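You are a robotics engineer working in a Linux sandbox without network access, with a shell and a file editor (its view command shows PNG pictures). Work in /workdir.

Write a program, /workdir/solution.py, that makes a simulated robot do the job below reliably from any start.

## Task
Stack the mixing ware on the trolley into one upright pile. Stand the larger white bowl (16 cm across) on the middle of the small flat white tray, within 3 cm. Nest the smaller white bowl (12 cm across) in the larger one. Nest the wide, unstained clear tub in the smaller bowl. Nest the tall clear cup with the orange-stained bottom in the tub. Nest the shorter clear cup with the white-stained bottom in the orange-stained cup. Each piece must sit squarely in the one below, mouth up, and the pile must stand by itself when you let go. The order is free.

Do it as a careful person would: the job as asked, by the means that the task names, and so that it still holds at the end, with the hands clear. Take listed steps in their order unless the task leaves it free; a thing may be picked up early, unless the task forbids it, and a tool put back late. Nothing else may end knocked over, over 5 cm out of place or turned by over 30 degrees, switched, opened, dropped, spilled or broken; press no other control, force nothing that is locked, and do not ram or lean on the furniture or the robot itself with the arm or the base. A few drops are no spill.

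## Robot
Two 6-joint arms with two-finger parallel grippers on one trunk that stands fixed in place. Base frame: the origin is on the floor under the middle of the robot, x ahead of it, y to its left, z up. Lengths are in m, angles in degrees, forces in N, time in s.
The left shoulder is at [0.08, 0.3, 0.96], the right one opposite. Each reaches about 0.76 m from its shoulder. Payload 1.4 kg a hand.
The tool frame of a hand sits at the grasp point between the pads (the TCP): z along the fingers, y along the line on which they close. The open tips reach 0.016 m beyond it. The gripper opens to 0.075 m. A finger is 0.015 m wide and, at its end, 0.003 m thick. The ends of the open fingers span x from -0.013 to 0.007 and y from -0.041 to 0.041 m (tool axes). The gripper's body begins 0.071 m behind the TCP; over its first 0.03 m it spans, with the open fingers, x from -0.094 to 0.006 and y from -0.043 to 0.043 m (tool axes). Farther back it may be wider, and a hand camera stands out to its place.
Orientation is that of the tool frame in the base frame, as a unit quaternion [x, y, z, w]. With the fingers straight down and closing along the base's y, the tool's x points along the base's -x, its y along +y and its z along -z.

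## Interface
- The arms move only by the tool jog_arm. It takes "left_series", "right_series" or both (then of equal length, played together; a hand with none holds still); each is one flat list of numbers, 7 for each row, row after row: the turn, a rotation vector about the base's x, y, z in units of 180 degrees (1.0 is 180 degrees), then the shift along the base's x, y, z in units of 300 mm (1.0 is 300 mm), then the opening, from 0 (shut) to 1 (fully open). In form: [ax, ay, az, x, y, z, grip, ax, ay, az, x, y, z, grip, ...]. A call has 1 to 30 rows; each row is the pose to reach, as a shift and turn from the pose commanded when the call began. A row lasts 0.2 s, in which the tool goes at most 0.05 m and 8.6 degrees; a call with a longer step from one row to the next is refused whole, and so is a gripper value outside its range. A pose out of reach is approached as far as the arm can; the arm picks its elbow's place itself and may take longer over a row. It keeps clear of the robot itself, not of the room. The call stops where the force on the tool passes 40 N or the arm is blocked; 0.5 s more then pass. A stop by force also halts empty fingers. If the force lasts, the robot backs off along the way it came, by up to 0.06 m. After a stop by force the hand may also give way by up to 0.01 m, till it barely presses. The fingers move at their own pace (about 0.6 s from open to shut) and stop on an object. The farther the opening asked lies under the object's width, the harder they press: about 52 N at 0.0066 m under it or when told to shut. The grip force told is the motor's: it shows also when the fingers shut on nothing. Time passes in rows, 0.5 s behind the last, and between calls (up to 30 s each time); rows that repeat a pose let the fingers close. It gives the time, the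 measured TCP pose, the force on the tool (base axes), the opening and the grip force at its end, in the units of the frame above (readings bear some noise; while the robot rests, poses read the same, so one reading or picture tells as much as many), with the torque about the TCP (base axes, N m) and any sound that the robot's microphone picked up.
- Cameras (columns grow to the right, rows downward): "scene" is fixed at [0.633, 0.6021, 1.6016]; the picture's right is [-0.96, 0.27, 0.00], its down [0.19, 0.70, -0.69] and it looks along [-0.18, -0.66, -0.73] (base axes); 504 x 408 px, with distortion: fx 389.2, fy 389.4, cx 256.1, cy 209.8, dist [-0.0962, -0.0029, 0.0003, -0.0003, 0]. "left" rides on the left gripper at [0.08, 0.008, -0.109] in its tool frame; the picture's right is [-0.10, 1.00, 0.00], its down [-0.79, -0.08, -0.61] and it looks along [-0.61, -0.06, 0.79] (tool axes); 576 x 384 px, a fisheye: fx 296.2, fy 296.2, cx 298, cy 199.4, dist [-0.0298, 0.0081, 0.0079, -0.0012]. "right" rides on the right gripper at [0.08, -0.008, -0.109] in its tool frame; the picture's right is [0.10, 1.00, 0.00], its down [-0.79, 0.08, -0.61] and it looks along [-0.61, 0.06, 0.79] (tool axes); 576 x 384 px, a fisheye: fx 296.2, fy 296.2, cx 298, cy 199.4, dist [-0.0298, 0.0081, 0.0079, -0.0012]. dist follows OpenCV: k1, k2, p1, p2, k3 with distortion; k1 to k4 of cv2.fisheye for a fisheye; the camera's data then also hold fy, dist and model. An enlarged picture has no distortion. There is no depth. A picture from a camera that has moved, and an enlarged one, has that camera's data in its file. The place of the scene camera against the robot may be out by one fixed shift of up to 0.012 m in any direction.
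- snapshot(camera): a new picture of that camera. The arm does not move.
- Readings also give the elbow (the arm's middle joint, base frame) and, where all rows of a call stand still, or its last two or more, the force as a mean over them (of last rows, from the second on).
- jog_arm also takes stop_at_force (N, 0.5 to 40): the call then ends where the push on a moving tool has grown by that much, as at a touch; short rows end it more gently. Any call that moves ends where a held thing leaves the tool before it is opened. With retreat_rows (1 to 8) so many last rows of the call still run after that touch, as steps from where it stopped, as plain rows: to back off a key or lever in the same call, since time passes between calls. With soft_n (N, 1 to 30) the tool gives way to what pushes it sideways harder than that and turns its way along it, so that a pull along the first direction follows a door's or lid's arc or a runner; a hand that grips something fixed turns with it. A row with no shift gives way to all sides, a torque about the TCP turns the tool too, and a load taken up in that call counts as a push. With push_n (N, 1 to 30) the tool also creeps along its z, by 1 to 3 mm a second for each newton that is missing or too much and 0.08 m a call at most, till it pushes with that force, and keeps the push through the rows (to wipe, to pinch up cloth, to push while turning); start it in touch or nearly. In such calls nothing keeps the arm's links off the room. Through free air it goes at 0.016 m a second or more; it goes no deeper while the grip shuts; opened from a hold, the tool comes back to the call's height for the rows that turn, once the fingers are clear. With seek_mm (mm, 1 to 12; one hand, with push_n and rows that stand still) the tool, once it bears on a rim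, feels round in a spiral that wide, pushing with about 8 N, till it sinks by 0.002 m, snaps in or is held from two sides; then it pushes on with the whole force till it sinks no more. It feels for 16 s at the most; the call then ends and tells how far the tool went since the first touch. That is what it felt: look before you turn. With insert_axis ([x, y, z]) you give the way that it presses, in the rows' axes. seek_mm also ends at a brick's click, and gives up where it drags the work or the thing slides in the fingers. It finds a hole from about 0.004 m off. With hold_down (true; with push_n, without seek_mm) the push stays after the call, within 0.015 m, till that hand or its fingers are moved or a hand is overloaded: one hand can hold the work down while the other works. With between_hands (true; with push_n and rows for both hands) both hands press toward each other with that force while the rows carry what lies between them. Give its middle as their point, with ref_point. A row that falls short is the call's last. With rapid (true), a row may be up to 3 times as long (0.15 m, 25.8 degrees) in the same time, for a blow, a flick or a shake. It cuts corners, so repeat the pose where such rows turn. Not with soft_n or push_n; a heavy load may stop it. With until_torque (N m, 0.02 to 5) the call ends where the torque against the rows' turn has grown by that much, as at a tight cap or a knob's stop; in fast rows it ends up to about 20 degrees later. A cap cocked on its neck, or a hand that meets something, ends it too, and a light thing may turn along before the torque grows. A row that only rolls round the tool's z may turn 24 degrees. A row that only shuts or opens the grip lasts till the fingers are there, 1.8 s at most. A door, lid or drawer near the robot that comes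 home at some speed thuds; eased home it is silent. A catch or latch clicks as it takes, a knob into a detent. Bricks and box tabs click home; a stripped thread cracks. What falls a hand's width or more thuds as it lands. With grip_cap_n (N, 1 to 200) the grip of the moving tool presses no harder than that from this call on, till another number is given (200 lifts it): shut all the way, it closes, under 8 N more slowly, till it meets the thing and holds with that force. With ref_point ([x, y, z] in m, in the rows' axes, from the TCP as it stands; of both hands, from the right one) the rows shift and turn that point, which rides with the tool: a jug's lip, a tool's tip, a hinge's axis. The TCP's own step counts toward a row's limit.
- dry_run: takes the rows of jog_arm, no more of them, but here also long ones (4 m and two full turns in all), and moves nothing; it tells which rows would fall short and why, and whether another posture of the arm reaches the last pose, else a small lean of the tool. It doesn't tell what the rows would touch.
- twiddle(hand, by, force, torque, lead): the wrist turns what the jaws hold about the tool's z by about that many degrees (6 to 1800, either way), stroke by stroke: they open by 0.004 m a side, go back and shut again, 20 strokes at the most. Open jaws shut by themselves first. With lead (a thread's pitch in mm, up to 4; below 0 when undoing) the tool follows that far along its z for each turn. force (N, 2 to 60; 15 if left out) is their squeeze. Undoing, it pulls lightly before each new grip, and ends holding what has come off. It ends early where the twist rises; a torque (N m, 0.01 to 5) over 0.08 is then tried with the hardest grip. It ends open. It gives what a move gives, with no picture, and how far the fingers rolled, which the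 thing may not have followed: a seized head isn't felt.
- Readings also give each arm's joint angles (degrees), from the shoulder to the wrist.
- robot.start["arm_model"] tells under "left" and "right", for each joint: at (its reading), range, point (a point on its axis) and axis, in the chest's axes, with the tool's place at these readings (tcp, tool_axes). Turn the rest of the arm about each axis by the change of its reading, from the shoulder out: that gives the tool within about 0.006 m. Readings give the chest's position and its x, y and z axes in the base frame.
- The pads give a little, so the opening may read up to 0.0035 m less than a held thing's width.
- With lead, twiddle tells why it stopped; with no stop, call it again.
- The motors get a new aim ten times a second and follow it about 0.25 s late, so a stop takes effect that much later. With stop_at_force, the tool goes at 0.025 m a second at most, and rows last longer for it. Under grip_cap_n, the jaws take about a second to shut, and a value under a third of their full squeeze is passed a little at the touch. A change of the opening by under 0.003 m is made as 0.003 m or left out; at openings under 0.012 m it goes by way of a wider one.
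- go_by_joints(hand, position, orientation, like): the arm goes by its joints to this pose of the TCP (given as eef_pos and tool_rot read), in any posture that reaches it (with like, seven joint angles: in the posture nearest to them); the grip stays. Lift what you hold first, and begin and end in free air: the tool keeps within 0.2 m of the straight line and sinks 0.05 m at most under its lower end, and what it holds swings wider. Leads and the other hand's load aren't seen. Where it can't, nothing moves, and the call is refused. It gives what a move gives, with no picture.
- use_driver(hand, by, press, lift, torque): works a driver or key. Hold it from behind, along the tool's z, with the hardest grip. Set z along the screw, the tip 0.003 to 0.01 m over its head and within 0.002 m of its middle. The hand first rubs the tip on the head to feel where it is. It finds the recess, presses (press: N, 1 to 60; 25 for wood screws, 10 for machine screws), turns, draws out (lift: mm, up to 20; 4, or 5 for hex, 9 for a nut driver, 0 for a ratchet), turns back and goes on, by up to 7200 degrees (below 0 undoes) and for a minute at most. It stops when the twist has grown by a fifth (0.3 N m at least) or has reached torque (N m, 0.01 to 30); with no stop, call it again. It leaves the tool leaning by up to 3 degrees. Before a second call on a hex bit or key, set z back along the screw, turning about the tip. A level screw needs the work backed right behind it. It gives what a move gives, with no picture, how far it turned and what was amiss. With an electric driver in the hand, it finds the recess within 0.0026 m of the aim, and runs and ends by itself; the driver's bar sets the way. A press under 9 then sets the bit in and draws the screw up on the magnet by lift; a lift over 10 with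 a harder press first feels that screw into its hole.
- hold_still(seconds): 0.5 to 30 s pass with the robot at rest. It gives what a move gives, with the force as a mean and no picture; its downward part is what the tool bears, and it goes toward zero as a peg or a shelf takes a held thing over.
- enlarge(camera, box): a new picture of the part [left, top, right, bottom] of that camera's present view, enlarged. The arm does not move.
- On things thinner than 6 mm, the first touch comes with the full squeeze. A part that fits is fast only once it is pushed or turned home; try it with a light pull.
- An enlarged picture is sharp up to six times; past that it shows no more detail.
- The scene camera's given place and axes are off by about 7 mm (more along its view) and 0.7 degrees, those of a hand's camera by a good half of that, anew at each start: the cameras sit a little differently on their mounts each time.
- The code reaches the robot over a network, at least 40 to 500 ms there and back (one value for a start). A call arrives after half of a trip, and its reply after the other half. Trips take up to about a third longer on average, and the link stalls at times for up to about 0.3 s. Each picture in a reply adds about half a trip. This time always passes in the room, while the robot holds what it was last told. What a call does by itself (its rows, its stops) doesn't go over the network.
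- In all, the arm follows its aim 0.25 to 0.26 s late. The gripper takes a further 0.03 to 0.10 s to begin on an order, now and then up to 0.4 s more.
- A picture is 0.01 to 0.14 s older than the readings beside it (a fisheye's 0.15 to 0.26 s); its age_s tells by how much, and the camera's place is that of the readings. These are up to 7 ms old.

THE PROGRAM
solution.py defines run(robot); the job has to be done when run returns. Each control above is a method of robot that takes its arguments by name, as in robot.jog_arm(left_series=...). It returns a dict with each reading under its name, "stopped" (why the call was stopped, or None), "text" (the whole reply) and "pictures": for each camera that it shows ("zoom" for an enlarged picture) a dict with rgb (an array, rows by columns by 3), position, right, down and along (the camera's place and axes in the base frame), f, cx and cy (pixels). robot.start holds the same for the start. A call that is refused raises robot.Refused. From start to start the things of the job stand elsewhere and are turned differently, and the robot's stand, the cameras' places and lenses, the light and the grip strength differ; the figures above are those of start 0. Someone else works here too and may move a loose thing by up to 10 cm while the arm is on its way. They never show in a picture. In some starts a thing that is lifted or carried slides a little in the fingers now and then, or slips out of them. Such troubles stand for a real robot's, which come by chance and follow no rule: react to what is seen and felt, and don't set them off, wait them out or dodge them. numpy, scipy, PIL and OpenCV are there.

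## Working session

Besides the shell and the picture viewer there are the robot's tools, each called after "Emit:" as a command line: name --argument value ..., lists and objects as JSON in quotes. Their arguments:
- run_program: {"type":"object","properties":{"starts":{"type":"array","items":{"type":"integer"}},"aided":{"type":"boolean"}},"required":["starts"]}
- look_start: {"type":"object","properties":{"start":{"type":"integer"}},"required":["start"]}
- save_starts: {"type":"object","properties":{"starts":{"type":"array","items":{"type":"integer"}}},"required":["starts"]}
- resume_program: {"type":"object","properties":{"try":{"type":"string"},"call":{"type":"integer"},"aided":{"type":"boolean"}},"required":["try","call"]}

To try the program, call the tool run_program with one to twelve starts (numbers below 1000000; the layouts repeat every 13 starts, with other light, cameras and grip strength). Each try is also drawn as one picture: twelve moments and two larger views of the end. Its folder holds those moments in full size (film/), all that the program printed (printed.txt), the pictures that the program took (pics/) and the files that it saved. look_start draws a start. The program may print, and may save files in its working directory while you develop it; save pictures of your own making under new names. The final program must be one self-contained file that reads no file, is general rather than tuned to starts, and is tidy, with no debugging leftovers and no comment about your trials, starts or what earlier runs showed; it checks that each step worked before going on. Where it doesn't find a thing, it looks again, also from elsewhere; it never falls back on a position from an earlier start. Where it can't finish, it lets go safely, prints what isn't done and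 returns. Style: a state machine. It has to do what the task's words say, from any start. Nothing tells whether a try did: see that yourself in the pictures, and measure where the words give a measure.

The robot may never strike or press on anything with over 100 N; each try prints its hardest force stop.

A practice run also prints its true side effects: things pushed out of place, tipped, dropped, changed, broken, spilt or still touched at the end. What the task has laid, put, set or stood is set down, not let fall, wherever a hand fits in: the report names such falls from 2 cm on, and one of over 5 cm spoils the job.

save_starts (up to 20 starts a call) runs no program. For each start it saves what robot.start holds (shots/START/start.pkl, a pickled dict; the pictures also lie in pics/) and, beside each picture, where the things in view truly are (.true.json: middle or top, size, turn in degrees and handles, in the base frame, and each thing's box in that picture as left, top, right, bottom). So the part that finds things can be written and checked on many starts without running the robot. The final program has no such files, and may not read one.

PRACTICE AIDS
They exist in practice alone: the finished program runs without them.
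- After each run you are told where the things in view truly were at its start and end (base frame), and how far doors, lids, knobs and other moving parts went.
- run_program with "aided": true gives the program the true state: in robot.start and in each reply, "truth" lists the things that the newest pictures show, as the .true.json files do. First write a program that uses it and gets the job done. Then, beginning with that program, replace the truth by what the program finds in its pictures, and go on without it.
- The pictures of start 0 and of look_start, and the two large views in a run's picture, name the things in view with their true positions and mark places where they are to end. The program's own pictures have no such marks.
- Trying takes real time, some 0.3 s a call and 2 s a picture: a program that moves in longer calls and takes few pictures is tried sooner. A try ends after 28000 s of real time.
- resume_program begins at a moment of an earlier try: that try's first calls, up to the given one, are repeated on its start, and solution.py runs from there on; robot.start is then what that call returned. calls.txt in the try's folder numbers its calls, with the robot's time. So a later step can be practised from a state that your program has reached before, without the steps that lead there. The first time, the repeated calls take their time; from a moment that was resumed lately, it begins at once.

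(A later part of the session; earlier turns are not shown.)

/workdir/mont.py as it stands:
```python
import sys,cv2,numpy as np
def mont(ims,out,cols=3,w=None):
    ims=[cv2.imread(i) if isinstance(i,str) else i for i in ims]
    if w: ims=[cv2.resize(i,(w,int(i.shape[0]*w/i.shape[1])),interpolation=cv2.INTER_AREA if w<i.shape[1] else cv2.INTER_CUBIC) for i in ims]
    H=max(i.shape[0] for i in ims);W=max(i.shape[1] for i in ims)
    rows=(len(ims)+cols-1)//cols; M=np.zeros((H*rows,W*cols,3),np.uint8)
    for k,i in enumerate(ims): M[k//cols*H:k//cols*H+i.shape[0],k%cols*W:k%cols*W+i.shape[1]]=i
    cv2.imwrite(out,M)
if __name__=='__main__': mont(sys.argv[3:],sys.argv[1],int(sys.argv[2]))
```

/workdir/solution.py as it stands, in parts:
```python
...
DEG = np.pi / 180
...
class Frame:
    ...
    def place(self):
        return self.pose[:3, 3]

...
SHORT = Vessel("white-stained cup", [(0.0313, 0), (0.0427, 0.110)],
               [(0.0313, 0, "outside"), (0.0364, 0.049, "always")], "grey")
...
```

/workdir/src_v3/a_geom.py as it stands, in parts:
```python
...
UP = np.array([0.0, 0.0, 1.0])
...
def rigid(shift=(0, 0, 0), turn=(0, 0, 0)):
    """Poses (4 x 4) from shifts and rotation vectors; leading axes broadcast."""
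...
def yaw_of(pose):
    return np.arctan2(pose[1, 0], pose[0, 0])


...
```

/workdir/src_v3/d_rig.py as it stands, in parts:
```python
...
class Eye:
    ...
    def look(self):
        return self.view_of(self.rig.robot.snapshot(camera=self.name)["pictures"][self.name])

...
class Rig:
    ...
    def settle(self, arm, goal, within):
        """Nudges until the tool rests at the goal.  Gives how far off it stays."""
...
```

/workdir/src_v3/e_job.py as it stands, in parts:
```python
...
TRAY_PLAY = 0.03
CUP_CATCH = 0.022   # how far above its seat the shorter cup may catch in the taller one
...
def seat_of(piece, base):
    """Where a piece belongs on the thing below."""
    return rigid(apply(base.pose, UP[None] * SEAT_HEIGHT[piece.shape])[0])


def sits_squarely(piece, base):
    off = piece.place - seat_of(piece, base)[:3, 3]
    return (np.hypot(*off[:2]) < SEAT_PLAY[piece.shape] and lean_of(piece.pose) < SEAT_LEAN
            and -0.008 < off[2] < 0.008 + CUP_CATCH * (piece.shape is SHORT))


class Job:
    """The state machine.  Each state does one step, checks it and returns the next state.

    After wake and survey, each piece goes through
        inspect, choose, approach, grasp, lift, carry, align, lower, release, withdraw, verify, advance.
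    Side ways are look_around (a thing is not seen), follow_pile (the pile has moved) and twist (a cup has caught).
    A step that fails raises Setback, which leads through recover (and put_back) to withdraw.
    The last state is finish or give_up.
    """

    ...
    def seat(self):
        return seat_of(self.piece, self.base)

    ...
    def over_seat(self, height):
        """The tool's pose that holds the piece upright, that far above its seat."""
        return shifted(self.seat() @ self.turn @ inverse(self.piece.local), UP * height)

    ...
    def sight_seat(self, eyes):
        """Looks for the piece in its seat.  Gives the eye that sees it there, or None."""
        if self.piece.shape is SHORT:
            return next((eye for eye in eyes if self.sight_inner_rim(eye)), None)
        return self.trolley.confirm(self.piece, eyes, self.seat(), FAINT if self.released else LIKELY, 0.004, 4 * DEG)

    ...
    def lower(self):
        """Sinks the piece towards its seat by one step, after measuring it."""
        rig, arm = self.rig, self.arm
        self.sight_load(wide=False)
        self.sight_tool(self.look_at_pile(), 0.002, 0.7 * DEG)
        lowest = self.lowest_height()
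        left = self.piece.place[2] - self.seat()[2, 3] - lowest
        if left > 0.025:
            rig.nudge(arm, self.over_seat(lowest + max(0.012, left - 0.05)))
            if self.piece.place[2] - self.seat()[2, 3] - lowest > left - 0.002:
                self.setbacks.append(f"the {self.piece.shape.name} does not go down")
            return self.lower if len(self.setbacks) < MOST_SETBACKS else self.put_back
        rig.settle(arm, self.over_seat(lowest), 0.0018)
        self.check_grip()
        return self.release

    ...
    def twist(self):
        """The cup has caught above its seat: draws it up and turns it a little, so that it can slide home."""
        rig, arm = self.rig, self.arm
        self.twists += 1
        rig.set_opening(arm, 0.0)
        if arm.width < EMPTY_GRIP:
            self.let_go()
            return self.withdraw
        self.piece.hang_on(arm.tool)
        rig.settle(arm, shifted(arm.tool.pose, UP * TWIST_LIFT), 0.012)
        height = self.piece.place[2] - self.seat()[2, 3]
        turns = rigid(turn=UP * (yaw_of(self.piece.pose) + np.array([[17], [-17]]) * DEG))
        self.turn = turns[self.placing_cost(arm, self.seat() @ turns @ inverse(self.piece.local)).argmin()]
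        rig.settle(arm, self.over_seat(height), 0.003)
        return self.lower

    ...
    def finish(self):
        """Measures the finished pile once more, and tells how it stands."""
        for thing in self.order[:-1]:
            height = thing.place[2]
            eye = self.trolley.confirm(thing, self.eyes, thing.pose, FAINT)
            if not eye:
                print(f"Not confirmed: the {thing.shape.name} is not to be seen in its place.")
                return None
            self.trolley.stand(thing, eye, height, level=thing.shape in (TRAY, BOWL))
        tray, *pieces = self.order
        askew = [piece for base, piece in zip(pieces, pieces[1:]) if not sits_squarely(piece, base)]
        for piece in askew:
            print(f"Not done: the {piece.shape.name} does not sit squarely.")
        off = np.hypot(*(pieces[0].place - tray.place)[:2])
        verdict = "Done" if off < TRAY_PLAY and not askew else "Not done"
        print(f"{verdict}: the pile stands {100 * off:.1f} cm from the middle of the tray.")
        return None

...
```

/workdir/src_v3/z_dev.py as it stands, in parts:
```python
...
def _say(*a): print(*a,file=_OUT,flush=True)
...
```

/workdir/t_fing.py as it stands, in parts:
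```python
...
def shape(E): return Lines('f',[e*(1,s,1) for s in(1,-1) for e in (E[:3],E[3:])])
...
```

```bash
cd /workdir && cat probe.py; cat t_tw.py | head -60; cat t_yaw.py | head -60; cat src/z_inj.py; cat mkinj.py | head -80; cat build.sh; ls src
```

```text
def run(robot):
    s = robot.start
    print({k: s[k] for k in s if k.startswith("right") and ("pos" in k or "force" in k or "width" in k)})
    r = robot.snapshot(camera="scene")
    for o in r.get("truth") or []:
        if o["name"] in ("weighing dish", "clear tub", "mixing cup"):
            print(o["name"], o["centre"], "tilt", o["tilt"])
import sys,glob,pickle,re,numpy as np
np.set_printoptions(precision=1,suppress=True,linewidth=200)
def nm(o):
    n={'mixing bowl':'bowl','weighing dish':'dish','clear tub':'tub'}.get(o['name'])
    if o['name']=='mixing cup': n='tall' if max(o['size'])>0.125 else 'short'
    return n
for d in sorted(sum([glob.glob('runs/'+p) for p in sys.argv[1].split(',')],[])):
    log,_=pickle.load(open(d+'/log.pkl','rb'))
    t=open(d+'/dev.txt').read().split('\n'); n=0; st={}; first=None
    for l in t:
        m=re.match(r'\s+#(\d+)',l)
        if m: n=max(n,int(m.group(1)))
        if l.startswith('=='): st[n+1]=l.split()[1]
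        if l.startswith('== twist') and first is None: first=n+1
    if first is None: continue
    print(d); T={}
    for i,(k,kw,r) in enumerate(log):
        for o in r.get('truth') or []:
            if nm(o): T[nm(o)]=o
        if i>=first-3 and k=='jog_arm':
            arm='left' if 'left_series' in kw else 'right'; s=np.array(kw[arm+'_series'][-7:])
            f=lambda p:'%s %s t%d y%d'%(p[:2],(np.array(T[p]['centre'])*1e3).round().astype(int),T[p]['tilt'],T[p]['turn'] if 'turn' in T[p] else T[p].get('yaw',0))
            print(i,st.get(i,'')[:6].ljust(6),'cmd',(s[3:6]*300).round(),(s[:3]*180).round(),'w%.1f'%(r[arm+'_grip_width']*1e3),'tcp',(np.array(r[arm+'_eef_pos'])*1e3).round(),'|',f('short'),f('tall'),f('tub'))
from dev import *
for run in sorted(glob.glob('runs/00[567]*')):
    L,P=pickle.load(open(run+'/log.pkl','rb')) if 'start2' not in run and '005' not in run else (None,None)
    if L is None: continue
    T={}; last=None; out=[]
    for k in range(len(L)):
        T.update(things(L[k][2].get('truth') or []))
        if 'short' in T and .9<T['short']['centre'][2]<.97 and np.hypot(*np.subtract(T['short']['centre'],T['tall']['centre'])[:2])<.02:
            cur=(round(T['short']['centre'][2]*1e3),T['short']['yaw'],round(T['tall']['centre'][2]*1e3),T['tall']['yaw'])
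            if cur!=last: out.append('#%d %d y%.0f/%.0f d%.0f (t%d)'%(k,cur[0],cur[1],cur[3],(cur[1]-cur[3])%36,cur[2]))
            last=cur
    print(run[5:],' | '.join(out[:12]))
print(T['short'])
"""mkinj.py 'layout:level,kind,value;level,kind,value' ... -> src/z_inj.py (dev only; empty without arguments)"""
from dev import *
tab={}
for a in sys.argv[1:]:
    lay,spec=a.split(':'); lay=int(lay)%13
    c=(.381,.009) if lay==10 else things(json.load(open(f'shots/{lay}/pics/000_scene.true.json'))['things'])['tray']['centre']
    tab[round(c[0]*1e3),round(c[1]*1e3)]=[(int(s.split(',')[0]),s.split(',')[1],float(s.split(',')[2])) for s in spec.split(';')]
open('src/z_inj.py','w').write('' if not tab else '_INJ=%r\n'%tab+'''
def _todo(kind):
    j=_ST['job']
    if 'inj' not in _ST:
        c=_TRUTH['tray']['centre']; _ST['inj']=list(next((v for k,v in _INJ.items() if abs(k[0]-c[0]*1e3)<2.5 and abs(k[1]-c[1]*1e3)<2.5),[]))
    for e in _ST['inj']:
        if e[0]==j.level and e[1]==kind: _ST['inj'].remove(e); _say('## INJECT',e); return e[2]
_play=Rig.play
def _play2(self,courses):
    if _ST['state'] in('lift','carry','lower'):
        f=_todo(_ST['state'])
        if f is not None:
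            (arm,poses),=courses.items(); k=max(1,int(round(len(poses)*f)))
            _play(self,{arm:poses[:k]}); arm.opening=0.012; _play(self,{arm:np.array([arm.aim]*2)}); arm.opening=0.0; _play(self,{arm:np.array([arm.aim]*2)})
            raise Setback('injected slip')
    return _play(self,courses)
Rig.play=_play2
_carry=Job.carry
def _carry2(self):
    f=_todo('shift')
    if f is not None:
        for t in self.pile: t.local=shifted(t.local,(f*.6,f*.8,0))
    return _carry(self)
Job.carry=_carry2
_pp=pinch_poses
def pinch_poses(shape,depth):
    o,s,a=_pp(shape,depth); f=_todo('tilt')
    if f is not None:
        lean=np.degrees(np.linalg.norm(difference(o,s)[1],axis=-1)); a=a+20*(np.abs(lean-f)>1)
    return o,s,a
''')
#!/bin/bash
cd /workdir
cat src/a_geom.py src/b_vision.py src/c_plan.py src/d_rig.py src/e_job.py > solution.py
if [ "$1" != final ]; then
  echo "_STATES=[n for n in 'wake survey inspect look_around choose approach grasp lift carry align follow_pile lower release twist recover put_back withdraw verify advance finish give_up'.split() if hasattr(Job,n)]" >> solution.py
  cat src/z_dev.py src/z_inj.py >> solution.py
fi
python3 -m py_compile solution.py
a_geom.py
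b_vision.py
c_plan.py
d_rig.py
e_job.py
z_dev.py
z_inj.py
```

```bash
cd /workdir && cat > probe2.py <<'EOF'
def run(robot):
    s = robot.start
    print({k: s[k] for k in s if k.startswith("left") and ("pos" in k or "rot" in k or "width" in k)})
    r = robot.snapshot(camera="scene")
    for o in r.get("truth") or []:
        if o["name"] in ("mixing cup",):
            print(o["centre"], "tilt", o["tilt"], "yaw", o["yaw"])
EOF
cp probe2.py solution.py
```

```text
(no output)
```

Emit:
resume_program --try "028_start310" --call 202 --aided true

```text
start 310: the program ran to its end; ended at 193 s after 1 calls; force stops 0; side effects: none; picture: runs/029_start310/film.png
truly, at the start (base frame, m): mixing bowl middle [0.714, 0.017, 0.826], turned 95.0 degrees; mixing tray middle [0.486, 0.008, 0.806], turned 23.0 degrees; weighing dish middle [0.536, 0.194, 0.823], turned -90.0 degrees; clear tub middle [0.52, -0.18, 0.85], turned 90.0 degrees; mixing cup middle [0.66, -0.16, 0.87], turned 90.0 degrees; mixing cup middle [0.725, 0.188, 0.855], turned -110.0 degrees; flat brush middle [0.417, -0.376, 0.805], turned 94.0 degrees; flat brush middle [0.461, 0.336, 0.912], turned -96.0 degrees; paint tube middle [0.548, -0.284, 0.812], turned 173.0 degrees; paint tube middle [0.55, -0.364, 0.812], turned -171.0 degrees; round brush middle [0.482, 0.331, 0.906], turned -94.0 degrees; brush tin middle [0.484, 0.353, 0.862], turned 90.0 degrees; flat brush middle [0.493, 0.336, 0.898], turned -93.0 degrees; flat brush middle [0.504, 0.335, 0.905], turned -92.0 degrees; paint tube middle [0.582, -0.442, 0.812], turned -173.0 degrees; paint tube middle [0.604, -0.52, 0.812], turned 151.0 degrees
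truly, at the end (base frame, m): mixing bowl middle [0.485, 0.005, 0.838], turned 106.0 degrees; mixing tray middle [0.486, 0.008, 0.806], turned 23.0 degrees; weighing dish middle [0.487, 0.006, 0.839], turned -87.0 degrees; clear tub middle [0.486, 0.006, 0.889], turned 110.0 degrees; mixing cup middle [0.488, 0.006, 0.912], turned 90.0 degrees; mixing cup middle [0.488, 0.007, 0.938], turned -111.0 degrees; round brush middle [0.482, 0.331, 0.906], turned -94.0 degrees; flat brush middle [0.461, 0.336, 0.912], turned -96.0 degrees; flat brush middle [0.504, 0.335, 0.905], turned -92.0 degrees; flat brush middle [0.493, 0.336, 0.898], turned -93.0 degrees; flat brush middle [0.472, 0.338, 0.896], turned -95.0 degrees; brush tin middle [0.484, 0.353, 0.862], turned 90.0 degrees; flat brush middle [0.417, -0.376, 0.805], turned 94.0 degrees; paint tube middle [0.548, -0.284, 0.812], turned 173.0 degrees; paint tube middle [0.55, -0.364, 0.812], turned -171.0 degrees; paint rag middle [0.818, -0.114, 0.805], its own corners [[0.826, -0.209, 0.832], [0.75, -0.128, 0.801], [0.798, -0.003, 0.801], [0.926, -0.091, 0.801]], 90% lying open
{'left_eef_pos': [0.4722, 0.0465, 0.9966], 'left_tool_rot': [-0.16, 0.878, 0.034, 0.451], 'left_grip_width': 0.0275}
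[0.488, 0.006, 0.912] tilt 0 yaw 90.0
[0.488, 0.007, 0.938] tilt 1 yaw -111.0
```

Emit:
resume_program --try "028_start310" --call 217 --aided true

```text
start 310: the program ran to its end; ended at 206 s after 1 calls; force stops 0; side effects: none; picture: runs/030_start310/film.png
truly, at the start (base frame, m): mixing bowl middle [0.714, 0.017, 0.826], turned 95.0 degrees; mixing tray middle [0.486, 0.008, 0.806], turned 23.0 degrees; weighing dish middle [0.536, 0.194, 0.823], turned -90.0 degrees; clear tub middle [0.52, -0.18, 0.85], turned 90.0 degrees; mixing cup middle [0.66, -0.16, 0.87], turned 90.0 degrees; mixing cup middle [0.725, 0.188, 0.855], turned -110.0 degrees; flat brush middle [0.417, -0.376, 0.805], turned 94.0 degrees; flat brush middle [0.461, 0.336, 0.912], turned -96.0 degrees; paint tube middle [0.548, -0.284, 0.812], turned 173.0 degrees; paint tube middle [0.55, -0.364, 0.812], turned -171.0 degrees; round brush middle [0.482, 0.331, 0.906], turned -94.0 degrees; brush tin middle [0.484, 0.353, 0.862], turned 90.0 degrees; flat brush middle [0.493, 0.336, 0.898], turned -93.0 degrees; flat brush middle [0.504, 0.335, 0.905], turned -92.0 degrees; paint tube middle [0.582, -0.442, 0.812], turned -173.0 degrees; paint tube middle [0.604, -0.52, 0.812], turned 151.0 degrees
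truly, at the end (base frame, m): mixing bowl middle [0.485, 0.005, 0.838], turned 106.0 degrees; mixing tray middle [0.486, 0.008, 0.806], turned 23.0 degrees; weighing dish middle [0.487, 0.006, 0.839], turned -87.0 degrees; clear tub middle [0.486, 0.006, 0.889], turned 110.0 degrees; mixing cup middle [0.49, 0.008, 0.912], turned 105.0 degrees; mixing cup middle [0.489, 0.008, 0.938], turned -127.0 degrees; round brush middle [0.482, 0.331, 0.906], turned -94.0 degrees; flat brush middle [0.461, 0.336, 0.912], turned -96.0 degrees; flat brush middle [0.504, 0.335, 0.905], turned -92.0 degrees; flat brush middle [0.493, 0.336, 0.898], turned -93.0 degrees; flat brush middle [0.472, 0.338, 0.896], turned -95.0 degrees; brush tin middle [0.484, 0.353, 0.862], turned 90.0 degrees; flat brush middle [0.417, -0.376, 0.805], turned 94.0 degrees; paint tube middle [0.548, -0.284, 0.812], turned 173.0 degrees; paint tube middle [0.55, -0.364, 0.812], turned -171.0 degrees; paint rag middle [0.818, -0.114, 0.805], its own corners [[0.826, -0.209, 0.832], [0.75, -0.128, 0.801], [0.798, -0.003, 0.801], [0.926, -0.091, 0.801]], 90% lying open
{'left_eef_pos': [0.4826, 0.0493, 1.0025], 'left_tool_rot': [-0.017, 0.887, -0.03, 0.46], 'left_grip_width': 0.0285}
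[0.49, 0.008, 0.912] tilt 0 yaw 105.0
[0.489, 0.008, 0.938] tilt 1 yaw -127.0
```

Emit:
resume_program --try "028_start310" --call 204 --aided true

```text
start 310: the program ran to its end; ended at 197 s after 1 calls; force stops 0; side effects: taboret cup is still touched; picture: runs/031_start310/film.png
truly, at the start (base frame, m): mixing bowl middle [0.714, 0.017, 0.826], turned 95.0 degrees; mixing tray middle [0.486, 0.008, 0.806], turned 23.0 degrees; weighing dish middle [0.536, 0.194, 0.823], turned -90.0 degrees; clear tub middle [0.52, -0.18, 0.85], turned 90.0 degrees; mixing cup middle [0.66, -0.16, 0.87], turned 90.0 degrees; mixing cup middle [0.725, 0.188, 0.855], turned -110.0 degrees; flat brush middle [0.417, -0.376, 0.805], turned 94.0 degrees; flat brush middle [0.461, 0.336, 0.912], turned -96.0 degrees; paint tube middle [0.548, -0.284, 0.812], turned 173.0 degrees; paint tube middle [0.55, -0.364, 0.812], turned -171.0 degrees; round brush middle [0.482, 0.331, 0.906], turned -94.0 degrees; brush tin middle [0.484, 0.353, 0.862], turned 90.0 degrees; flat brush middle [0.493, 0.336, 0.898], turned -93.0 degrees; flat brush middle [0.504, 0.335, 0.905], turned -92.0 degrees; paint tube middle [0.582, -0.442, 0.812], turned -173.0 degrees; paint tube middle [0.604, -0.52, 0.812], turned 151.0 degrees
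truly, at the end (base frame, m): mixing bowl middle [0.485, 0.005, 0.838], turned 106.0 degrees; mixing tray middle [0.486, 0.008, 0.806], turned 23.0 degrees; weighing dish middle [0.487, 0.006, 0.839], turned -87.0 degrees; clear tub middle [0.487, 0.006, 0.889], turned 110.0 degrees; mixing cup middle [0.49, 0.008, 0.913], turned 105.0 degrees; mixing cup middle [0.489, 0.007, 1.009], turned -109.0 degrees; round brush middle [0.482, 0.331, 0.906], turned -94.0 degrees; flat brush middle [0.461, 0.336, 0.912], turned -96.0 degrees; flat brush middle [0.504, 0.335, 0.905], turned -92.0 degrees; flat brush middle [0.493, 0.336, 0.898], turned -93.0 degrees; flat brush middle [0.472, 0.338, 0.896], turned -95.0 degrees; flat brush middle [0.417, -0.376, 0.805], turned 94.0 degrees; brush tin middle [0.484, 0.353, 0.862], turned 90.0 degrees; paint tube middle [0.548, -0.284, 0.812], turned 173.0 degrees; paint tube middle [0.55, -0.364, 0.812], turned -171.0 degrees
{'left_eef_pos': [0.4713, 0.0461, 1.0667], 'left_tool_rot': [-0.162, 0.876, 0.028, 0.454], 'left_grip_width': 0.0045}
[0.49, 0.008, 0.913] tilt 1 yaw 105.0
[0.489, 0.007, 1.009] tilt 2 yaw -109.0
```

Emit:
resume_program --try "028_start310" --call 206 --aided true

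```text
start 310: the program ran to its end; ended at 199 s after 1 calls; force stops 0; side effects: taboret cup is still touched; picture: runs/032_start310/film.png
truly, at the start (base frame, m): mixing bowl middle [0.714, 0.017, 0.826], turned 95.0 degrees; mixing tray middle [0.486, 0.008, 0.806], turned 23.0 degrees; weighing dish middle [0.536, 0.194, 0.823], turned -90.0 degrees; clear tub middle [0.52, -0.18, 0.85], turned 90.0 degrees; mixing cup middle [0.66, -0.16, 0.87], turned 90.0 degrees; mixing cup middle [0.725, 0.188, 0.855], turned -110.0 degrees; flat brush middle [0.417, -0.376, 0.805], turned 94.0 degrees; flat brush middle [0.461, 0.336, 0.912], turned -96.0 degrees; paint tube middle [0.548, -0.284, 0.812], turned 173.0 degrees; paint tube middle [0.55, -0.364, 0.812], turned -171.0 degrees; round brush middle [0.482, 0.331, 0.906], turned -94.0 degrees; brush tin middle [0.484, 0.353, 0.862], turned 90.0 degrees; flat brush middle [0.493, 0.336, 0.898], turned -93.0 degrees; flat brush middle [0.504, 0.335, 0.905], turned -92.0 degrees; paint tube middle [0.582, -0.442, 0.812], turned -173.0 degrees; paint tube middle [0.604, -0.52, 0.812], turned 151.0 degrees
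truly, at the end (base frame, m): mixing bowl middle [0.485, 0.005, 0.838], turned 106.0 degrees; mixing tray middle [0.486, 0.008, 0.806], turned 23.0 degrees; weighing dish middle [0.487, 0.006, 0.839], turned -87.0 degrees; clear tub middle [0.486, 0.006, 0.889], turned 110.0 degrees; mixing cup middle [0.49, 0.008, 0.913], turned 105.0 degrees; mixing cup middle [0.488, 0.005, 1.004], turned -126.0 degrees; round brush middle [0.482, 0.331, 0.906], turned -94.0 degrees; flat brush middle [0.461, 0.336, 0.912], turned -96.0 degrees; flat brush middle [0.504, 0.335, 0.905], turned -92.0 degrees; flat brush middle [0.493, 0.336, 0.898], turned -93.0 degrees; flat brush middle [0.472, 0.338, 0.896], turned -95.0 degrees; flat brush middle [0.417, -0.376, 0.805], turned 94.0 degrees; brush tin middle [0.484, 0.353, 0.862], turned 90.0 degrees; paint tube middle [0.548, -0.284, 0.812], turned 173.0 degrees; paint tube middle [0.55, -0.364, 0.812], turned -171.0 degrees
{'left_eef_pos': [0.4842, 0.0486, 1.0651], 'left_tool_rot': [-0.026, 0.892, -0.03, 0.45], 'left_grip_width': 0.0045}
[0.49, 0.008, 0.913] tilt 0 yaw 105.0
[0.488, 0.005, 1.004] tilt 1 yaw -126.0
```

```bash
cd /workdir && cp solution_v3.py solution.py && P=runs/028_start310/pics && python3 mont.py v/a.png 4 $P/197_zoom.png $P/198_zoom.png $P/202_zoom.png $P/207_left.png $P/208_zoom.png $P/209_zoom.png $P/212_zoom.png $P/213_zoom.png $P/217_zoom.png $P/221_left.png $P/222_zoom.png $P/223_zoom.png
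```

```text
[ WARN:0@0.008] global loadsave.cpp:275 findDecoder imread_('runs/028_start310/pics/197_zoom.png'): can't open/read file: check file path/integrity
[ WARN:0@0.009] global loadsave.cpp:275 findDecoder imread_('runs/028_start310/pics/198_zoom.png'): can't open/read file: check file path/integrity
[ WARN:0@0.009] global loadsave.cpp:275 findDecoder imread_('runs/028_start310/pics/202_zoom.png'): can't open/read file: check file path/integrity
[ WARN:0@0.030] global loadsave.cpp:275 findDecoder imread_('runs/028_start310/pics/212_zoom.png'): can't open/read file: check file path/integrity
[ WARN:0@0.030] global loadsave.cpp:275 findDecoder imread_('runs/028_start310/pics/213_zoom.png'): can't open/read file: check file path/integrity
[ WARN:0@0.030] global loadsave.cpp:275 findDecoder imread_('runs/028_start310/pics/217_zoom.png'): can't open/read file: check file path/integrity
[ WARN:0@0.044] global loadsave.cpp:275 findDecoder imread_('runs/028_start310/pics/223_zoom.png'): can't open/read file: check file path/integrity
Traceback (most recent call last):
  File "/workdir/mont.py", line 9, in <module>
    if __name__=='__main__': mont(sys.argv[3:],sys.argv[1],int(sys.argv[2]))
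                             ~~~~^^^^^^^^^^^^^^^^^^^^^^^^^^^^^^^^^^^^^^^^^^^
  File "/workdir/mont.py", line 5, in mont
    H=max(i.shape[0] for i in ims);W=max(i.shape[1] for i in ims)
  File "/workdir/mont.py", line 5, in <genexpr>
    H=max(i.shape[0] for i in ims);W=max(i.shape[1] for i in ims)
          ^^^^^^^
AttributeError: 'NoneType' object has no attribute 'shape'
```

View /workdir/v/a.png

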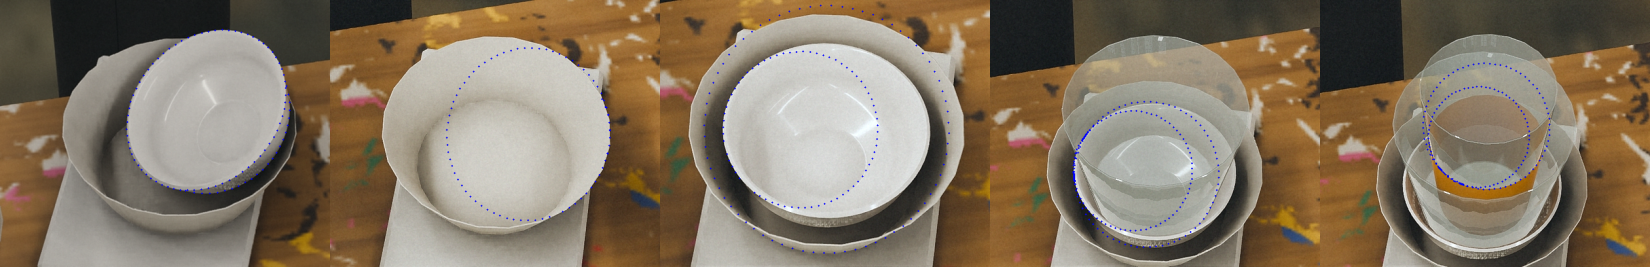

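```bash
cd /workdir
f=$(ls runs/019_*/solution.py | head -1); tail -n 25 $f
python3 - <<'EOF'
import glob,re
for d in sorted(glob.glob('/workdir/runs/028_*')):
    try: L=open(d+'/calls.txt').read().split('\n')
    except: continue
    s=''.join(l.split()[3][0] for l in L if len(l.split())>3)
    print(d[-8:],len(s),'carries',len(re.findall('jsej+see',s)),'releases',len(re.findall('(?=jej)',s)),'aborted',len(re.findall('jsjsee',s)))
EOF
grep -n "twists\|CUP_CATCH\|TWIST_LIFT" src/*.py
```

```text
        return r
    g.__name__=name; setattr(Job,name,g)
for _n in _STATES: _wrap(_n)
_init=Job.__init__
def _init2(self,robot): _ST['job']=self; _init(self,robot)
Job.__init__=_init2
_run=run
def run(robot):
    t0=_time.process_time()
    try: _run(_Proxy(robot))
    except Exception: _say(_tb.format_exc()); print('CRASH',_tb.format_exc()[-300:])
    _say('level',_ST['job'].level,'cpu',_time.process_time()-t0)
    _pk.dump((_LOG,_PICS),open('log.pkl','wb'))

_align=Job.align
def _align2(self):
    if self.level==4 and not getattr(self,'_forced',0):
        self._forced=1
        self.rig.scene.look()
        fin=_TRUTH['short']['yaw']+np.degrees(yaw_of(self.turn)-yaw_of(self.piece.pose))
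        d=(18.5-(fin-_TRUTH['tall']['yaw'])+18)%36-18
        self.turn=rigid(turn=UP*d*DEG)@self.turn
        _say('   forced turn',d)
    return _align(self)
Job.align=_align2
start300 223 carries 5 releases 2 aborted 0
start302 214 carries 5 releases 1 aborted 1
start303 227 carries 5 releases 2 aborted 0
start304 199 carries 5 releases 1 aborted 0
start305 210 carries 5 releases 1 aborted 0
start306 232 carries 5 releases 2 aborted 0
start307 211 carries 5 releases 1 aborted 0
start308 239 carries 5 releases 2 aborted 1
start309 209 carries 5 releases 1 aborted 0
start310 242 carries 5 releases 2 aborted 0
start311 208 carries 5 releases 1 aborted 0
src/e_job.py:10:CUP_CATCH = 0.022   # how far above its seat the shorter cup may catch in the taller one
src/e_job.py:11:TWIST_LIFT = 0.065  # how far it is then drawn out, so that it turns clear of that cup
src/e_job.py:33:            and -0.008 < off[2] < 0.008 + CUP_CATCH * (piece.shape is SHORT))
src/e_job.py:58:        self.twists = self.rounds = 0
src/e_job.py:118:        return max(CUP_CATCH + 0.003, top_of(self.base) + 0.002 - tip)
src/e_job.py:425:        if self.piece.shape is SHORT and self.twists < 2 and self.sight_seat(self.eyes):
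src/e_job.py:426:            if self.piece.place[2] - self.seat()[2, 3] > 0.7 * CUP_CATCH:
src/e_job.py:433:        self.twists += 1
src/e_job.py:439:        rig.settle(arm, shifted(arm.tool.pose, UP * TWIST_LIFT), 0.012)
```

```bash
cd /workdir && python3 - <<'EOF'
p='src/e_job.py'; s=open(p).read()
def rep(a,b):
    global s
    assert s.count(a)==1,(a,s.count(a)); s=s.replace(a,b)
rep('''TWIST_LIFT = 0.065  # how far it is then drawn out, so that it turns clear of that cup
''','''TWIST_LIFT = 0.065  # how far it is then drawn out, so that it turns clear of that cup
# How far it is turned each time.  The turns differ, as the taller cup may turn by itself when it is drawn on.
TWISTS = np.array([17, 0, 17, 0, 9, 26]) * DEG
''')
rep('''class Job:
''','''def has_caught(piece, base):
    return piece.shape is SHORT and piece.place[2] - seat_of(piece, base)[2, 3] > 0.7 * CUP_CATCH


class Job:
''')
rep('''        if self.piece.shape is SHORT and self.twists < 2 and self.sight_seat(self.eyes):
            if self.piece.place[2] - self.seat()[2, 3] > 0.7 * CUP_CATCH:
                return self.twist
        return self.withdraw
''','''        if self.piece.shape is SHORT and self.twists < len(TWISTS) and self.sight_seat(self.eyes):
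            if has_caught(self.piece, self.base):
                return self.twist
        return self.withdraw
''')
rep('''        rig, arm = self.rig, self.arm
        self.twists += 1
''','''        rig, arm, twist = self.rig, self.arm, TWISTS[self.twists]
        self.twists += 1
''')
rep('''np.array([[17], [-17]]) * DEG))''','''np.array([[twist], [-twist]])))''')
rep('''        askew = [piece for base, piece in zip(pieces, pieces[1:]) if not sits_squarely(piece, base)]
        for piece in askew:
            print(f"Not done: the {piece.shape.name} does not sit squarely.")
        off = np.hypot(*(pieces[0].place - tray.place)[:2])
        verdict = "Done" if off < TRAY_PLAY and not askew else "Not done"
''','''        amiss = [piece for base, piece in zip(pieces, pieces[1:])
                 if not sits_squarely(piece, base) or has_caught(piece, base)]
        for piece in amiss:
            print(f"Not done: the {piece.shape.name} does not sit squarely down in its seat.")
        off = np.hypot(*(pieces[0].place - tray.place)[:2])
        verdict = "Done" if off < TRAY_PLAY and not amiss else "Not done"
''')
open(p,'w').write(s)
EOF
f=$(ls runs/019_*/solution.py | head -1); (echo; sed -n '/^_align=Job.align/,$p' $f) > src/z_inj.py; cat src/z_inj.py; ./build.sh; diff src_v3/e_job.py src/e_job.py
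```

```text
_align=Job.align
def _align2(self):
    if self.level==4 and not getattr(self,'_forced',0):
        self._forced=1
        self.rig.scene.look()
        fin=_TRUTH['short']['yaw']+np.degrees(yaw_of(self.turn)-yaw_of(self.piece.pose))
        d=(18.5-(fin-_TRUTH['tall']['yaw'])+18)%36-18
        self.turn=rigid(turn=UP*d*DEG)@self.turn
        _say('   forced turn',d)
    return _align(self)
Job.align=_align2
11a12,13
> # How far it is turned each time.  The turns differ, as the taller cup may turn by itself when it is drawn on.
> TWISTS = np.array([17, 0, 17, 0, 9, 26]) * DEG
35a38,41
> def has_caught(piece, base):
>     return piece.shape is SHORT and piece.place[2] - seat_of(piece, base)[2, 3] > 0.7 * CUP_CATCH
> 
> 
425,426c431,432
<         if self.piece.shape is SHORT and self.twists < 2 and self.sight_seat(self.eyes):
<             if self.piece.place[2] - self.seat()[2, 3] > 0.7 * CUP_CATCH:
---
>         if self.piece.shape is SHORT and self.twists < len(TWISTS) and self.sight_seat(self.eyes):
>             if has_caught(self.piece, self.base):
432c438
<         rig, arm = self.rig, self.arm
---
>         rig, arm, twist = self.rig, self.arm, TWISTS[self.twists]
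441c447
<         turns = rigid(turn=UP * (yaw_of(self.piece.pose) + np.array([[17], [-17]]) * DEG))
---
>         turns = rigid(turn=UP * (yaw_of(self.piece.pose) + np.array([[twist], [-twist]])))
515,517c521,524
<         askew = [piece for base, piece in zip(pieces, pieces[1:]) if not sits_squarely(piece, base)]
<         for piece in askew:
<             print(f"Not done: the {piece.shape.name} does not sit squarely.")
---
>         amiss = [piece for base, piece in zip(pieces, pieces[1:])
>                  if not sits_squarely(piece, base) or has_caught(piece, base)]
>         for piece in amiss:
>             print(f"Not done: the {piece.shape.name} does not sit squarely down in its seat.")
519c526
<         verdict = "Done" if off < TRAY_PLAY and not askew else "Not done"
---
>         verdict = "Done" if off < TRAY_PLAY and not amiss else "Not done"
```

```bash
cd /workdir && cat >> src/z_inj.py <<'EOF'
_lower=Job.lower
def _lower2(self):
    if self.level==4 and self.twists==1 and not getattr(self,'_forced2',0) and abs(_TRUTH['tray']['centre'][0]-.486)>.003:
        self._forced2=1
        self.rig.scene.look()
        fin=_TRUTH['short']['yaw']+np.degrees(yaw_of(self.turn)-yaw_of(self.piece.pose))
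        d=(18.5-(fin-_TRUTH['tall']['yaw'])+18)%36-18
        self.turn=rigid(turn=UP*d*DEG)@self.turn
        _say('   forced turn 2',d)
        self.rig.settle(self.arm,self.over_seat(self.piece.place[2]-self.seat()[2,3]),0.003)
    return _lower(self)
Job.lower=_lower2
EOF
./build.sh && echo built
```

```text
built
```

Emit:
run_program --starts '[310,300,303,306,308,305]' --aided true

```text
start 310: the program ran to its end; ended at 158 s after 187 calls; force stops 0; side effects: none; picture: runs/033_start310/film.png
truly, at the start (base frame, m): mixing bowl middle [0.714, 0.017, 0.826], turned 95.0 degrees; mixing tray middle [0.486, 0.008, 0.806], turned 23.0 degrees; weighing dish middle [0.536, 0.194, 0.823], turned -90.0 degrees; clear tub middle [0.52, -0.18, 0.85], turned 90.0 degrees; mixing cup middle [0.66, -0.16, 0.87], turned 90.0 degrees; mixing cup middle [0.725, 0.188, 0.855], turned -110.0 degrees; flat brush middle [0.417, -0.376, 0.805], turned 94.0 degrees; flat brush middle [0.461, 0.336, 0.912], turned -96.0 degrees; paint tube middle [0.548, -0.284, 0.812], turned 173.0 degrees; paint tube middle [0.55, -0.364, 0.812], turned -171.0 degrees; round brush middle [0.482, 0.331, 0.906], turned -94.0 degrees; brush tin middle [0.484, 0.353, 0.862], turned 90.0 degrees; flat brush middle [0.493, 0.336, 0.898], turned -93.0 degrees; flat brush middle [0.504, 0.335, 0.905], turned -92.0 degrees; paint tube middle [0.582, -0.442, 0.812], turned -173.0 degrees; paint tube middle [0.604, -0.52, 0.812], turned 151.0 degrees
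truly, at the end (base frame, m): mixing bowl middle [0.487, 0.007, 0.838], turned 105.0 degrees; mixing tray middle [0.486, 0.008, 0.806], turned 23.0 degrees; weighing dish middle [0.487, 0.007, 0.839], turned -86.0 degrees; clear tub middle [0.487, 0.007, 0.889], turned 109.0 degrees; mixing cup middle [0.488, 0.007, 0.913], turned 111.0 degrees; mixing cup middle [0.821, 0.179, 0.855], turned -110.0 degrees; flat brush middle [0.461, 0.336, 0.912], turned -96.0 degrees; flat brush middle [0.472, 0.338, 0.896], turned -95.0 degrees; round brush middle [0.482, 0.331, 0.906], turned -94.0 degrees; flat brush middle [0.493, 0.336, 0.898], turned -93.0 degrees; flat brush middle [0.504, 0.335, 0.905], turned -92.0 degrees; flat brush middle [0.417, -0.376, 0.805], turned 94.0 degrees; brush tin middle [0.484, 0.353, 0.862], turned 90.0 degrees; paint tube middle [0.548, -0.284, 0.812], turned 173.0 degrees; paint tube middle [0.55, -0.364, 0.812], turned -171.0 degrees
SB choose 4 no hand can take the white-stained cup
SB choose 4 no hand can take the white-stained cup
SB choose 4 no hand can take the white-stained cup
SB choose 4 no hand can take the white-stained cup
SB choose 4 no hand can take the white-stained cup
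SB choose 4 no hand can take the white-stained cup
SB choose 4 no hand can take the white-stained cup
Stopped: no hand can take the white-stained cup.
Not done: the white-stained cup does not sit in its place on the orange-stained cup.

start 300: the program ran to its end; ended at 198 s after 233 calls; force stops 0; side effects: none; picture: runs/033_start300/film.png
truly, at the start (base frame, m): mixing bowl middle [0.67, 0.038, 0.826], turned 84.0 degrees; mixing tray middle [0.48, 0.0, 0.806], turned 90.0 degrees; weighing dish middle [0.47, 0.2, 0.823], turned 90.0 degrees; clear tub middle [0.47, -0.18, 0.85], turned 90.0 degrees; mixing cup middle [0.629, -0.13, 0.87], turned -31.0 degrees; mixing cup middle [0.685, 0.205, 0.855], turned -35.0 degrees; flat brush middle [0.367, -0.376, 0.805], turned 94.0 degrees; flat brush middle [0.411, 0.336, 0.912], turned -96.0 degrees; round brush middle [0.432, 0.331, 0.906], turned -94.0 degrees; flat brush middle [0.422, 0.338, 0.896], turned -95.0 degrees; paint tube middle [0.498, -0.284, 0.812], turned 173.0 degrees; flat brush middle [0.443, 0.336, 0.898], turned -93.0 degrees; flat brush middle [0.454, 0.335, 0.905], turned -92.0 degrees; paint tube middle [0.5, -0.364, 0.812], turned -171.0 degrees; brush tin middle [0.434, 0.353, 0.862], turned 90.0 degrees; paint tube middle [0.532, -0.442, 0.812], turned -173.0 degrees
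truly, at the end (base frame, m): mixing bowl middle [0.48, -0.001, 0.838], turned 85.0 degrees; mixing tray middle [0.48, 0.0, 0.806], turned 90.0 degrees; weighing dish middle [0.48, 0.001, 0.839], turned 93.0 degrees; clear tub middle [0.479, 0.0, 0.889], turned 105.0 degrees; mixing cup middle [0.48, 0.001, 0.913], turned -64.0 degrees; mixing cup middle [0.48, 0.001, 0.917], turned -28.0 degrees; flat brush middle [0.411, 0.336, 0.912], turned -96.0 degrees; round brush middle [0.432, 0.331, 0.906], turned -94.0 degrees; flat brush middle [0.422, 0.338, 0.896], turned -95.0 degrees; flat brush middle [0.443, 0.336, 0.898], turned -93.0 degrees; flat brush middle [0.454, 0.335, 0.905], turned -92.0 degrees; brush tin middle [0.434, 0.353, 0.862], turned 90.0 degrees; flat brush middle [0.367, -0.376, 0.805], turned 94.0 degrees; paint tube middle [0.498, -0.284, 0.812], turned 173.0 degrees; paint tube middle [0.5, -0.364, 0.812], turned -171.0 degrees; paint tube middle [0.532, -0.442, 0.812], turned -173.0 degrees
twist 4
twist 4
Done: the pile stands 0.1 cm from the middle of the tray.

start 303: the program ran to its end; ended at 206 s after 244 calls; force stops 0; side effects: none; picture: runs/033_start303/film.png
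truly, at the start (base frame, m): mixing bowl middle [0.633, 0.056, 0.826], turned 162.0 degrees; mixing tray middle [0.36, 0.069, 0.806], turned -162.0 degrees; weighing dish middle [0.42, 0.25, 0.823], turned 90.0 degrees; clear tub middle [0.42, -0.13, 0.85], turned 90.0 degrees; mixing cup middle [0.56, -0.11, 0.87], turned 90.0 degrees; mixing cup middle [0.649, 0.309, 0.855], turned -129.0 degrees; paint tube middle [0.45, -0.314, 0.812], turned -171.0 degrees; paint tube middle [0.448, -0.234, 0.812], turned 173.0 degrees; flat brush middle [0.317, -0.326, 0.805], turned 94.0 degrees; flat brush middle [0.404, 0.385, 0.905], turned -92.0 degrees; flat brush middle [0.393, 0.386, 0.898], turned -93.0 degrees; paint tube middle [0.482, -0.392, 0.812], turned -173.0 degrees; round brush middle [0.382, 0.381, 0.906], turned -94.0 degrees; brush tin middle [0.384, 0.403, 0.862], turned 90.0 degrees; flat brush middle [0.361, 0.386, 0.912], turned -96.0 degrees; paint tube middle [0.504, -0.47, 0.812], turned 151.0 degrees
truly, at the end (base frame, m): mixing bowl middle [0.358, 0.067, 0.838], turned 163.0 degrees; mixing tray middle [0.36, 0.069, 0.806], turned -162.0 degrees; weighing dish middle [0.358, 0.067, 0.839], turned 94.0 degrees; clear tub middle [0.359, 0.067, 0.889], turned 89.0 degrees; mixing cup middle [0.36, 0.072, 0.912], turned 121.0 degrees; mixing cup middle [0.361, 0.071, 0.936], turned -143.0 degrees; flat brush middle [0.361, 0.386, 0.912], turned -96.0 degrees; round brush middle [0.382, 0.381, 0.906], turned -94.0 degrees; flat brush middle [0.372, 0.388, 0.896], turned -95.0 degrees; flat brush middle [0.404, 0.385, 0.905], turned -92.0 degrees; flat brush middle [0.393, 0.386, 0.898], turned -93.0 degrees; brush tin middle [0.384, 0.403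, 0.862], turned 90.0 degrees; flat brush middle [0.317, -0.326, 0.805], turned 94.0 degrees; paint tube middle [0.45, -0.314, 0.812], turned -171.0 degrees; paint tube middle [0.448, -0.234, 0.812], turned 173.0 degrees; paint tube middle [0.482, -0.392, 0.812], turned -173.0 degrees
twist 4
twist 4
twist 4
Not done: the white-stained cup does not sit squarely down in its seat.
Not done: the pile stands 0.3 cm from the middle of the tray.

start 306: the program ran to its end; ended at 252 s after 218 calls; force stops 0; side effects: none; picture: runs/033_start306/film.png
truly, at the start (base frame, m): mixing bowl middle [0.734, 0.033, 0.826], turned -85.0 degrees; mixing tray middle [0.494, 0.016, 0.806], turned -163.0 degrees; weighing dish middle [0.52, 0.2, 0.823], turned 90.0 degrees; clear tub middle [0.52, -0.18, 0.85], turned 90.0 degrees; mixing cup middle [0.66, -0.16, 0.87], turned 90.0 degrees; mixing cup middle [0.705, 0.218, 0.855], turned -113.0 degrees; flat brush middle [0.417, -0.376, 0.805], turned 94.0 degrees; flat brush middle [0.461, 0.336, 0.912], turned -96.0 degrees; paint tube middle [0.548, -0.284, 0.812], turned 173.0 degrees; flat brush middle [0.472, 0.338, 0.896], turned -95.0 degrees; paint tube middle [0.55, -0.364, 0.812], turned -171.0 degrees; round brush middle [0.482, 0.331, 0.906], turned -94.0 degrees; brush tin middle [0.484, 0.353, 0.862], turned 90.0 degrees; flat brush middle [0.493, 0.336, 0.898], turned -93.0 degrees; flat brush middle [0.504, 0.335, 0.905], turned -92.0 degrees; paint tube middle [0.582, -0.442, 0.812], turned -173.0 degrees
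truly, at the end (base frame, m): mixing bowl middle [0.495, 0.015, 0.838], turned -84.0 degrees; mixing tray middle [0.494, 0.016, 0.806], turned -163.0 degrees; weighing dish middle [0.496, 0.016, 0.839], turned 83.0 degrees; clear tub middle [0.495, 0.016, 0.889], turned 120.0 degrees; mixing cup middle [0.495, 0.017, 0.912], turned 121.0 degrees; mixing cup middle [0.495, 0.017, 0.917], turned -95.0 degrees; flat brush middle [0.461, 0.336, 0.912], turned -96.0 degrees; flat brush middle [0.472, 0.338, 0.896], turned -95.0 degrees; round brush middle [0.482, 0.331, 0.906], turned -94.0 degrees; flat brush middle [0.493, 0.336, 0.898], turned -93.0 degrees; flat brush middle [0.504, 0.335, 0.905], turned -92.0 degrees; flat brush middle [0.417, -0.376, 0.805], turned 94.0 degrees; brush tin middle [0.484, 0.353, 0.862], turned 90.0 degrees; paint tube middle [0.548, -0.284, 0.812], turned 173.0 degrees; paint tube middle [0.55, -0.364, 0.812], turned -171.0 degrees
Done: the pile stands 0.2 cm from the middle of the tray.

start 308: the program ran to its end; ended at 299 s after 278 calls; force stops 0; side effects: none; picture: runs/033_start308/film.png
truly, at the start (base frame, m): mixing bowl middle [0.684, 0.07, 0.826], turned -86.0 degrees; mixing tray middle [0.444, 0.074, 0.806], turned -92.0 degrees; weighing dish middle [0.47, 0.25, 0.823], turned 90.0 degrees; clear tub middle [0.47, -0.13, 0.85], turned 90.0 degrees; mixing cup middle [0.614, -0.077, 0.87], turned 88.0 degrees; mixing cup middle [0.637, 0.26, 0.855], turned -59.0 degrees; flat brush middle [0.367, -0.326, 0.805], turned 94.0 degrees; paint tube middle [0.5, -0.314, 0.812], turned -171.0 degrees; flat brush middle [0.411, 0.386, 0.912], turned -96.0 degrees; paint tube middle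 [0.498, -0.234, 0.812], turned 173.0 degrees; flat brush middle [0.422, 0.388, 0.896], turned -95.0 degrees; round brush middle [0.432, 0.381, 0.906], turned -94.0 degrees; flat brush middle [0.443, 0.386, 0.898], turned -93.0 degrees; brush tin middle [0.434, 0.403, 0.862], turned 90.0 degrees; flat brush middle [0.454, 0.385, 0.905], turned -92.0 degrees; paint tube middle [0.532, -0.392, 0.812], turned -173.0 degrees
truly, at the end (base frame, m): mixing bowl middle [0.443, 0.074, 0.838], turned -87.0 degrees; mixing tray middle [0.444, 0.074, 0.806], turned -92.0 degrees; weighing dish middle [0.445, 0.076, 0.839], turned 94.0 degrees; clear tub middle [0.445, 0.076, 0.889], turned 100.0 degrees; mixing cup middle [0.449, 0.076, 0.912], turned 108.0 degrees; mixing cup middle [0.449, 0.076, 0.917], turned -108.0 degrees; flat brush middle [0.411, 0.386, 0.912], turned -96.0 degrees; round brush middle [0.432, 0.381, 0.906], turned -94.0 degrees; flat brush middle [0.422, 0.388, 0.896], turned -95.0 degrees; flat brush middle [0.443, 0.386, 0.898], turned -93.0 degrees; flat brush middle [0.454, 0.385, 0.905], turned -92.0 degrees; flat brush middle [0.367, -0.326, 0.805], turned 94.0 degrees; brush tin middle [0.434, 0.403, 0.862], turned 90.0 degrees; paint tube middle [0.5, -0.314, 0.812], turned -171.0 degrees; paint tube middle [0.498, -0.234, 0.812], turned 173.0 degrees; paint tube middle [0.532, -0.392, 0.812], turned -173.0 degrees
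SB carry 0 stopped in row 7 (left hand): the held thing left the tool; the commanded pose is now the 
twist 4
twist 4
twist 4
Done: the pile stands 0.1 cm from the middle of the tray.

start 305: the program ran to its end; ended at 228 s after 245 calls; force stops 0; side effects: none; picture: runs/033_start305/film.png
truly, at the start (base frame, m): mixing bowl middle [0.721, 0.092, 0.826], turned 124.0 degrees; mixing tray middle [0.463, 0.095, 0.806], turned -2.0 degrees; weighing dish middle [0.47, 0.25, 0.823], turned 90.0 degrees; clear tub middle [0.47, -0.13, 0.85], turned 90.0 degrees; mixing cup middle [0.61, -0.11, 0.87], turned 90.0 degrees; mixing cup middle [0.726, 0.266, 0.855], turned -168.0 degrees; flat brush middle [0.367, -0.326, 0.805], turned 94.0 degrees; paint tube middle [0.5, -0.314, 0.812], turned -171.0 degrees; flat brush middle [0.411, 0.386, 0.912], turned -96.0 degrees; paint tube middle [0.498, -0.234, 0.812], turned 173.0 degrees; flat brush middle [0.422, 0.388, 0.896], turned -95.0 degrees; round brush middle [0.432, 0.381, 0.906], turned -94.0 degrees; flat brush middle [0.443, 0.386, 0.898], turned -93.0 degrees; brush tin middle [0.434, 0.403, 0.862], turned 90.0 degrees; flat brush middle [0.454, 0.385, 0.905], turned -92.0 degrees; paint tube middle [0.532, -0.392, 0.812], turned -173.0 degrees
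truly, at the end (base frame, m): mixing bowl middle [0.463, 0.094, 0.838], turned 125.0 degrees; mixing tray middle [0.463, 0.095, 0.806], turned -2.0 degrees; weighing dish middle [0.464, 0.093, 0.839], turned 63.0 degrees; clear tub middle [0.465, 0.093, 0.889], turned 88.0 degrees; mixing cup middle [0.463, 0.095, 0.912], turned 96.0 degrees; mixing cup middle [0.463, 0.095, 0.917], turned -156.0 degrees; flat brush middle [0.411, 0.386, 0.912], turned -96.0 degrees; round brush middle [0.432, 0.381, 0.906], turned -94.0 degrees; flat brush middle [0.422, 0.388, 0.896], turned -95.0 degrees; flat brush middle [0.443, 0.386, 0.898], turned -93.0 degrees; flat brush middle [0.454, 0.385, 0.905], turned -92.0 degrees; flat brush middle [0.367, -0.326, 0.805], turned 94.0 degrees; brush tin middle [0.434, 0.403, 0.862], turned 90.0 degrees; paint tube middle [0.5, -0.314, 0.812], turned -171.0 degrees; paint tube middle [0.498, -0.234, 0.812], turned 173.0 degrees; paint tube middle [0.532, -0.392, 0.812], turned -173.0 degrees
SB approach 3 the orange-stained cup is not where it was
twist 4
twist 4
Done: the pile stands 0.1 cm from the middle of the tray.
```

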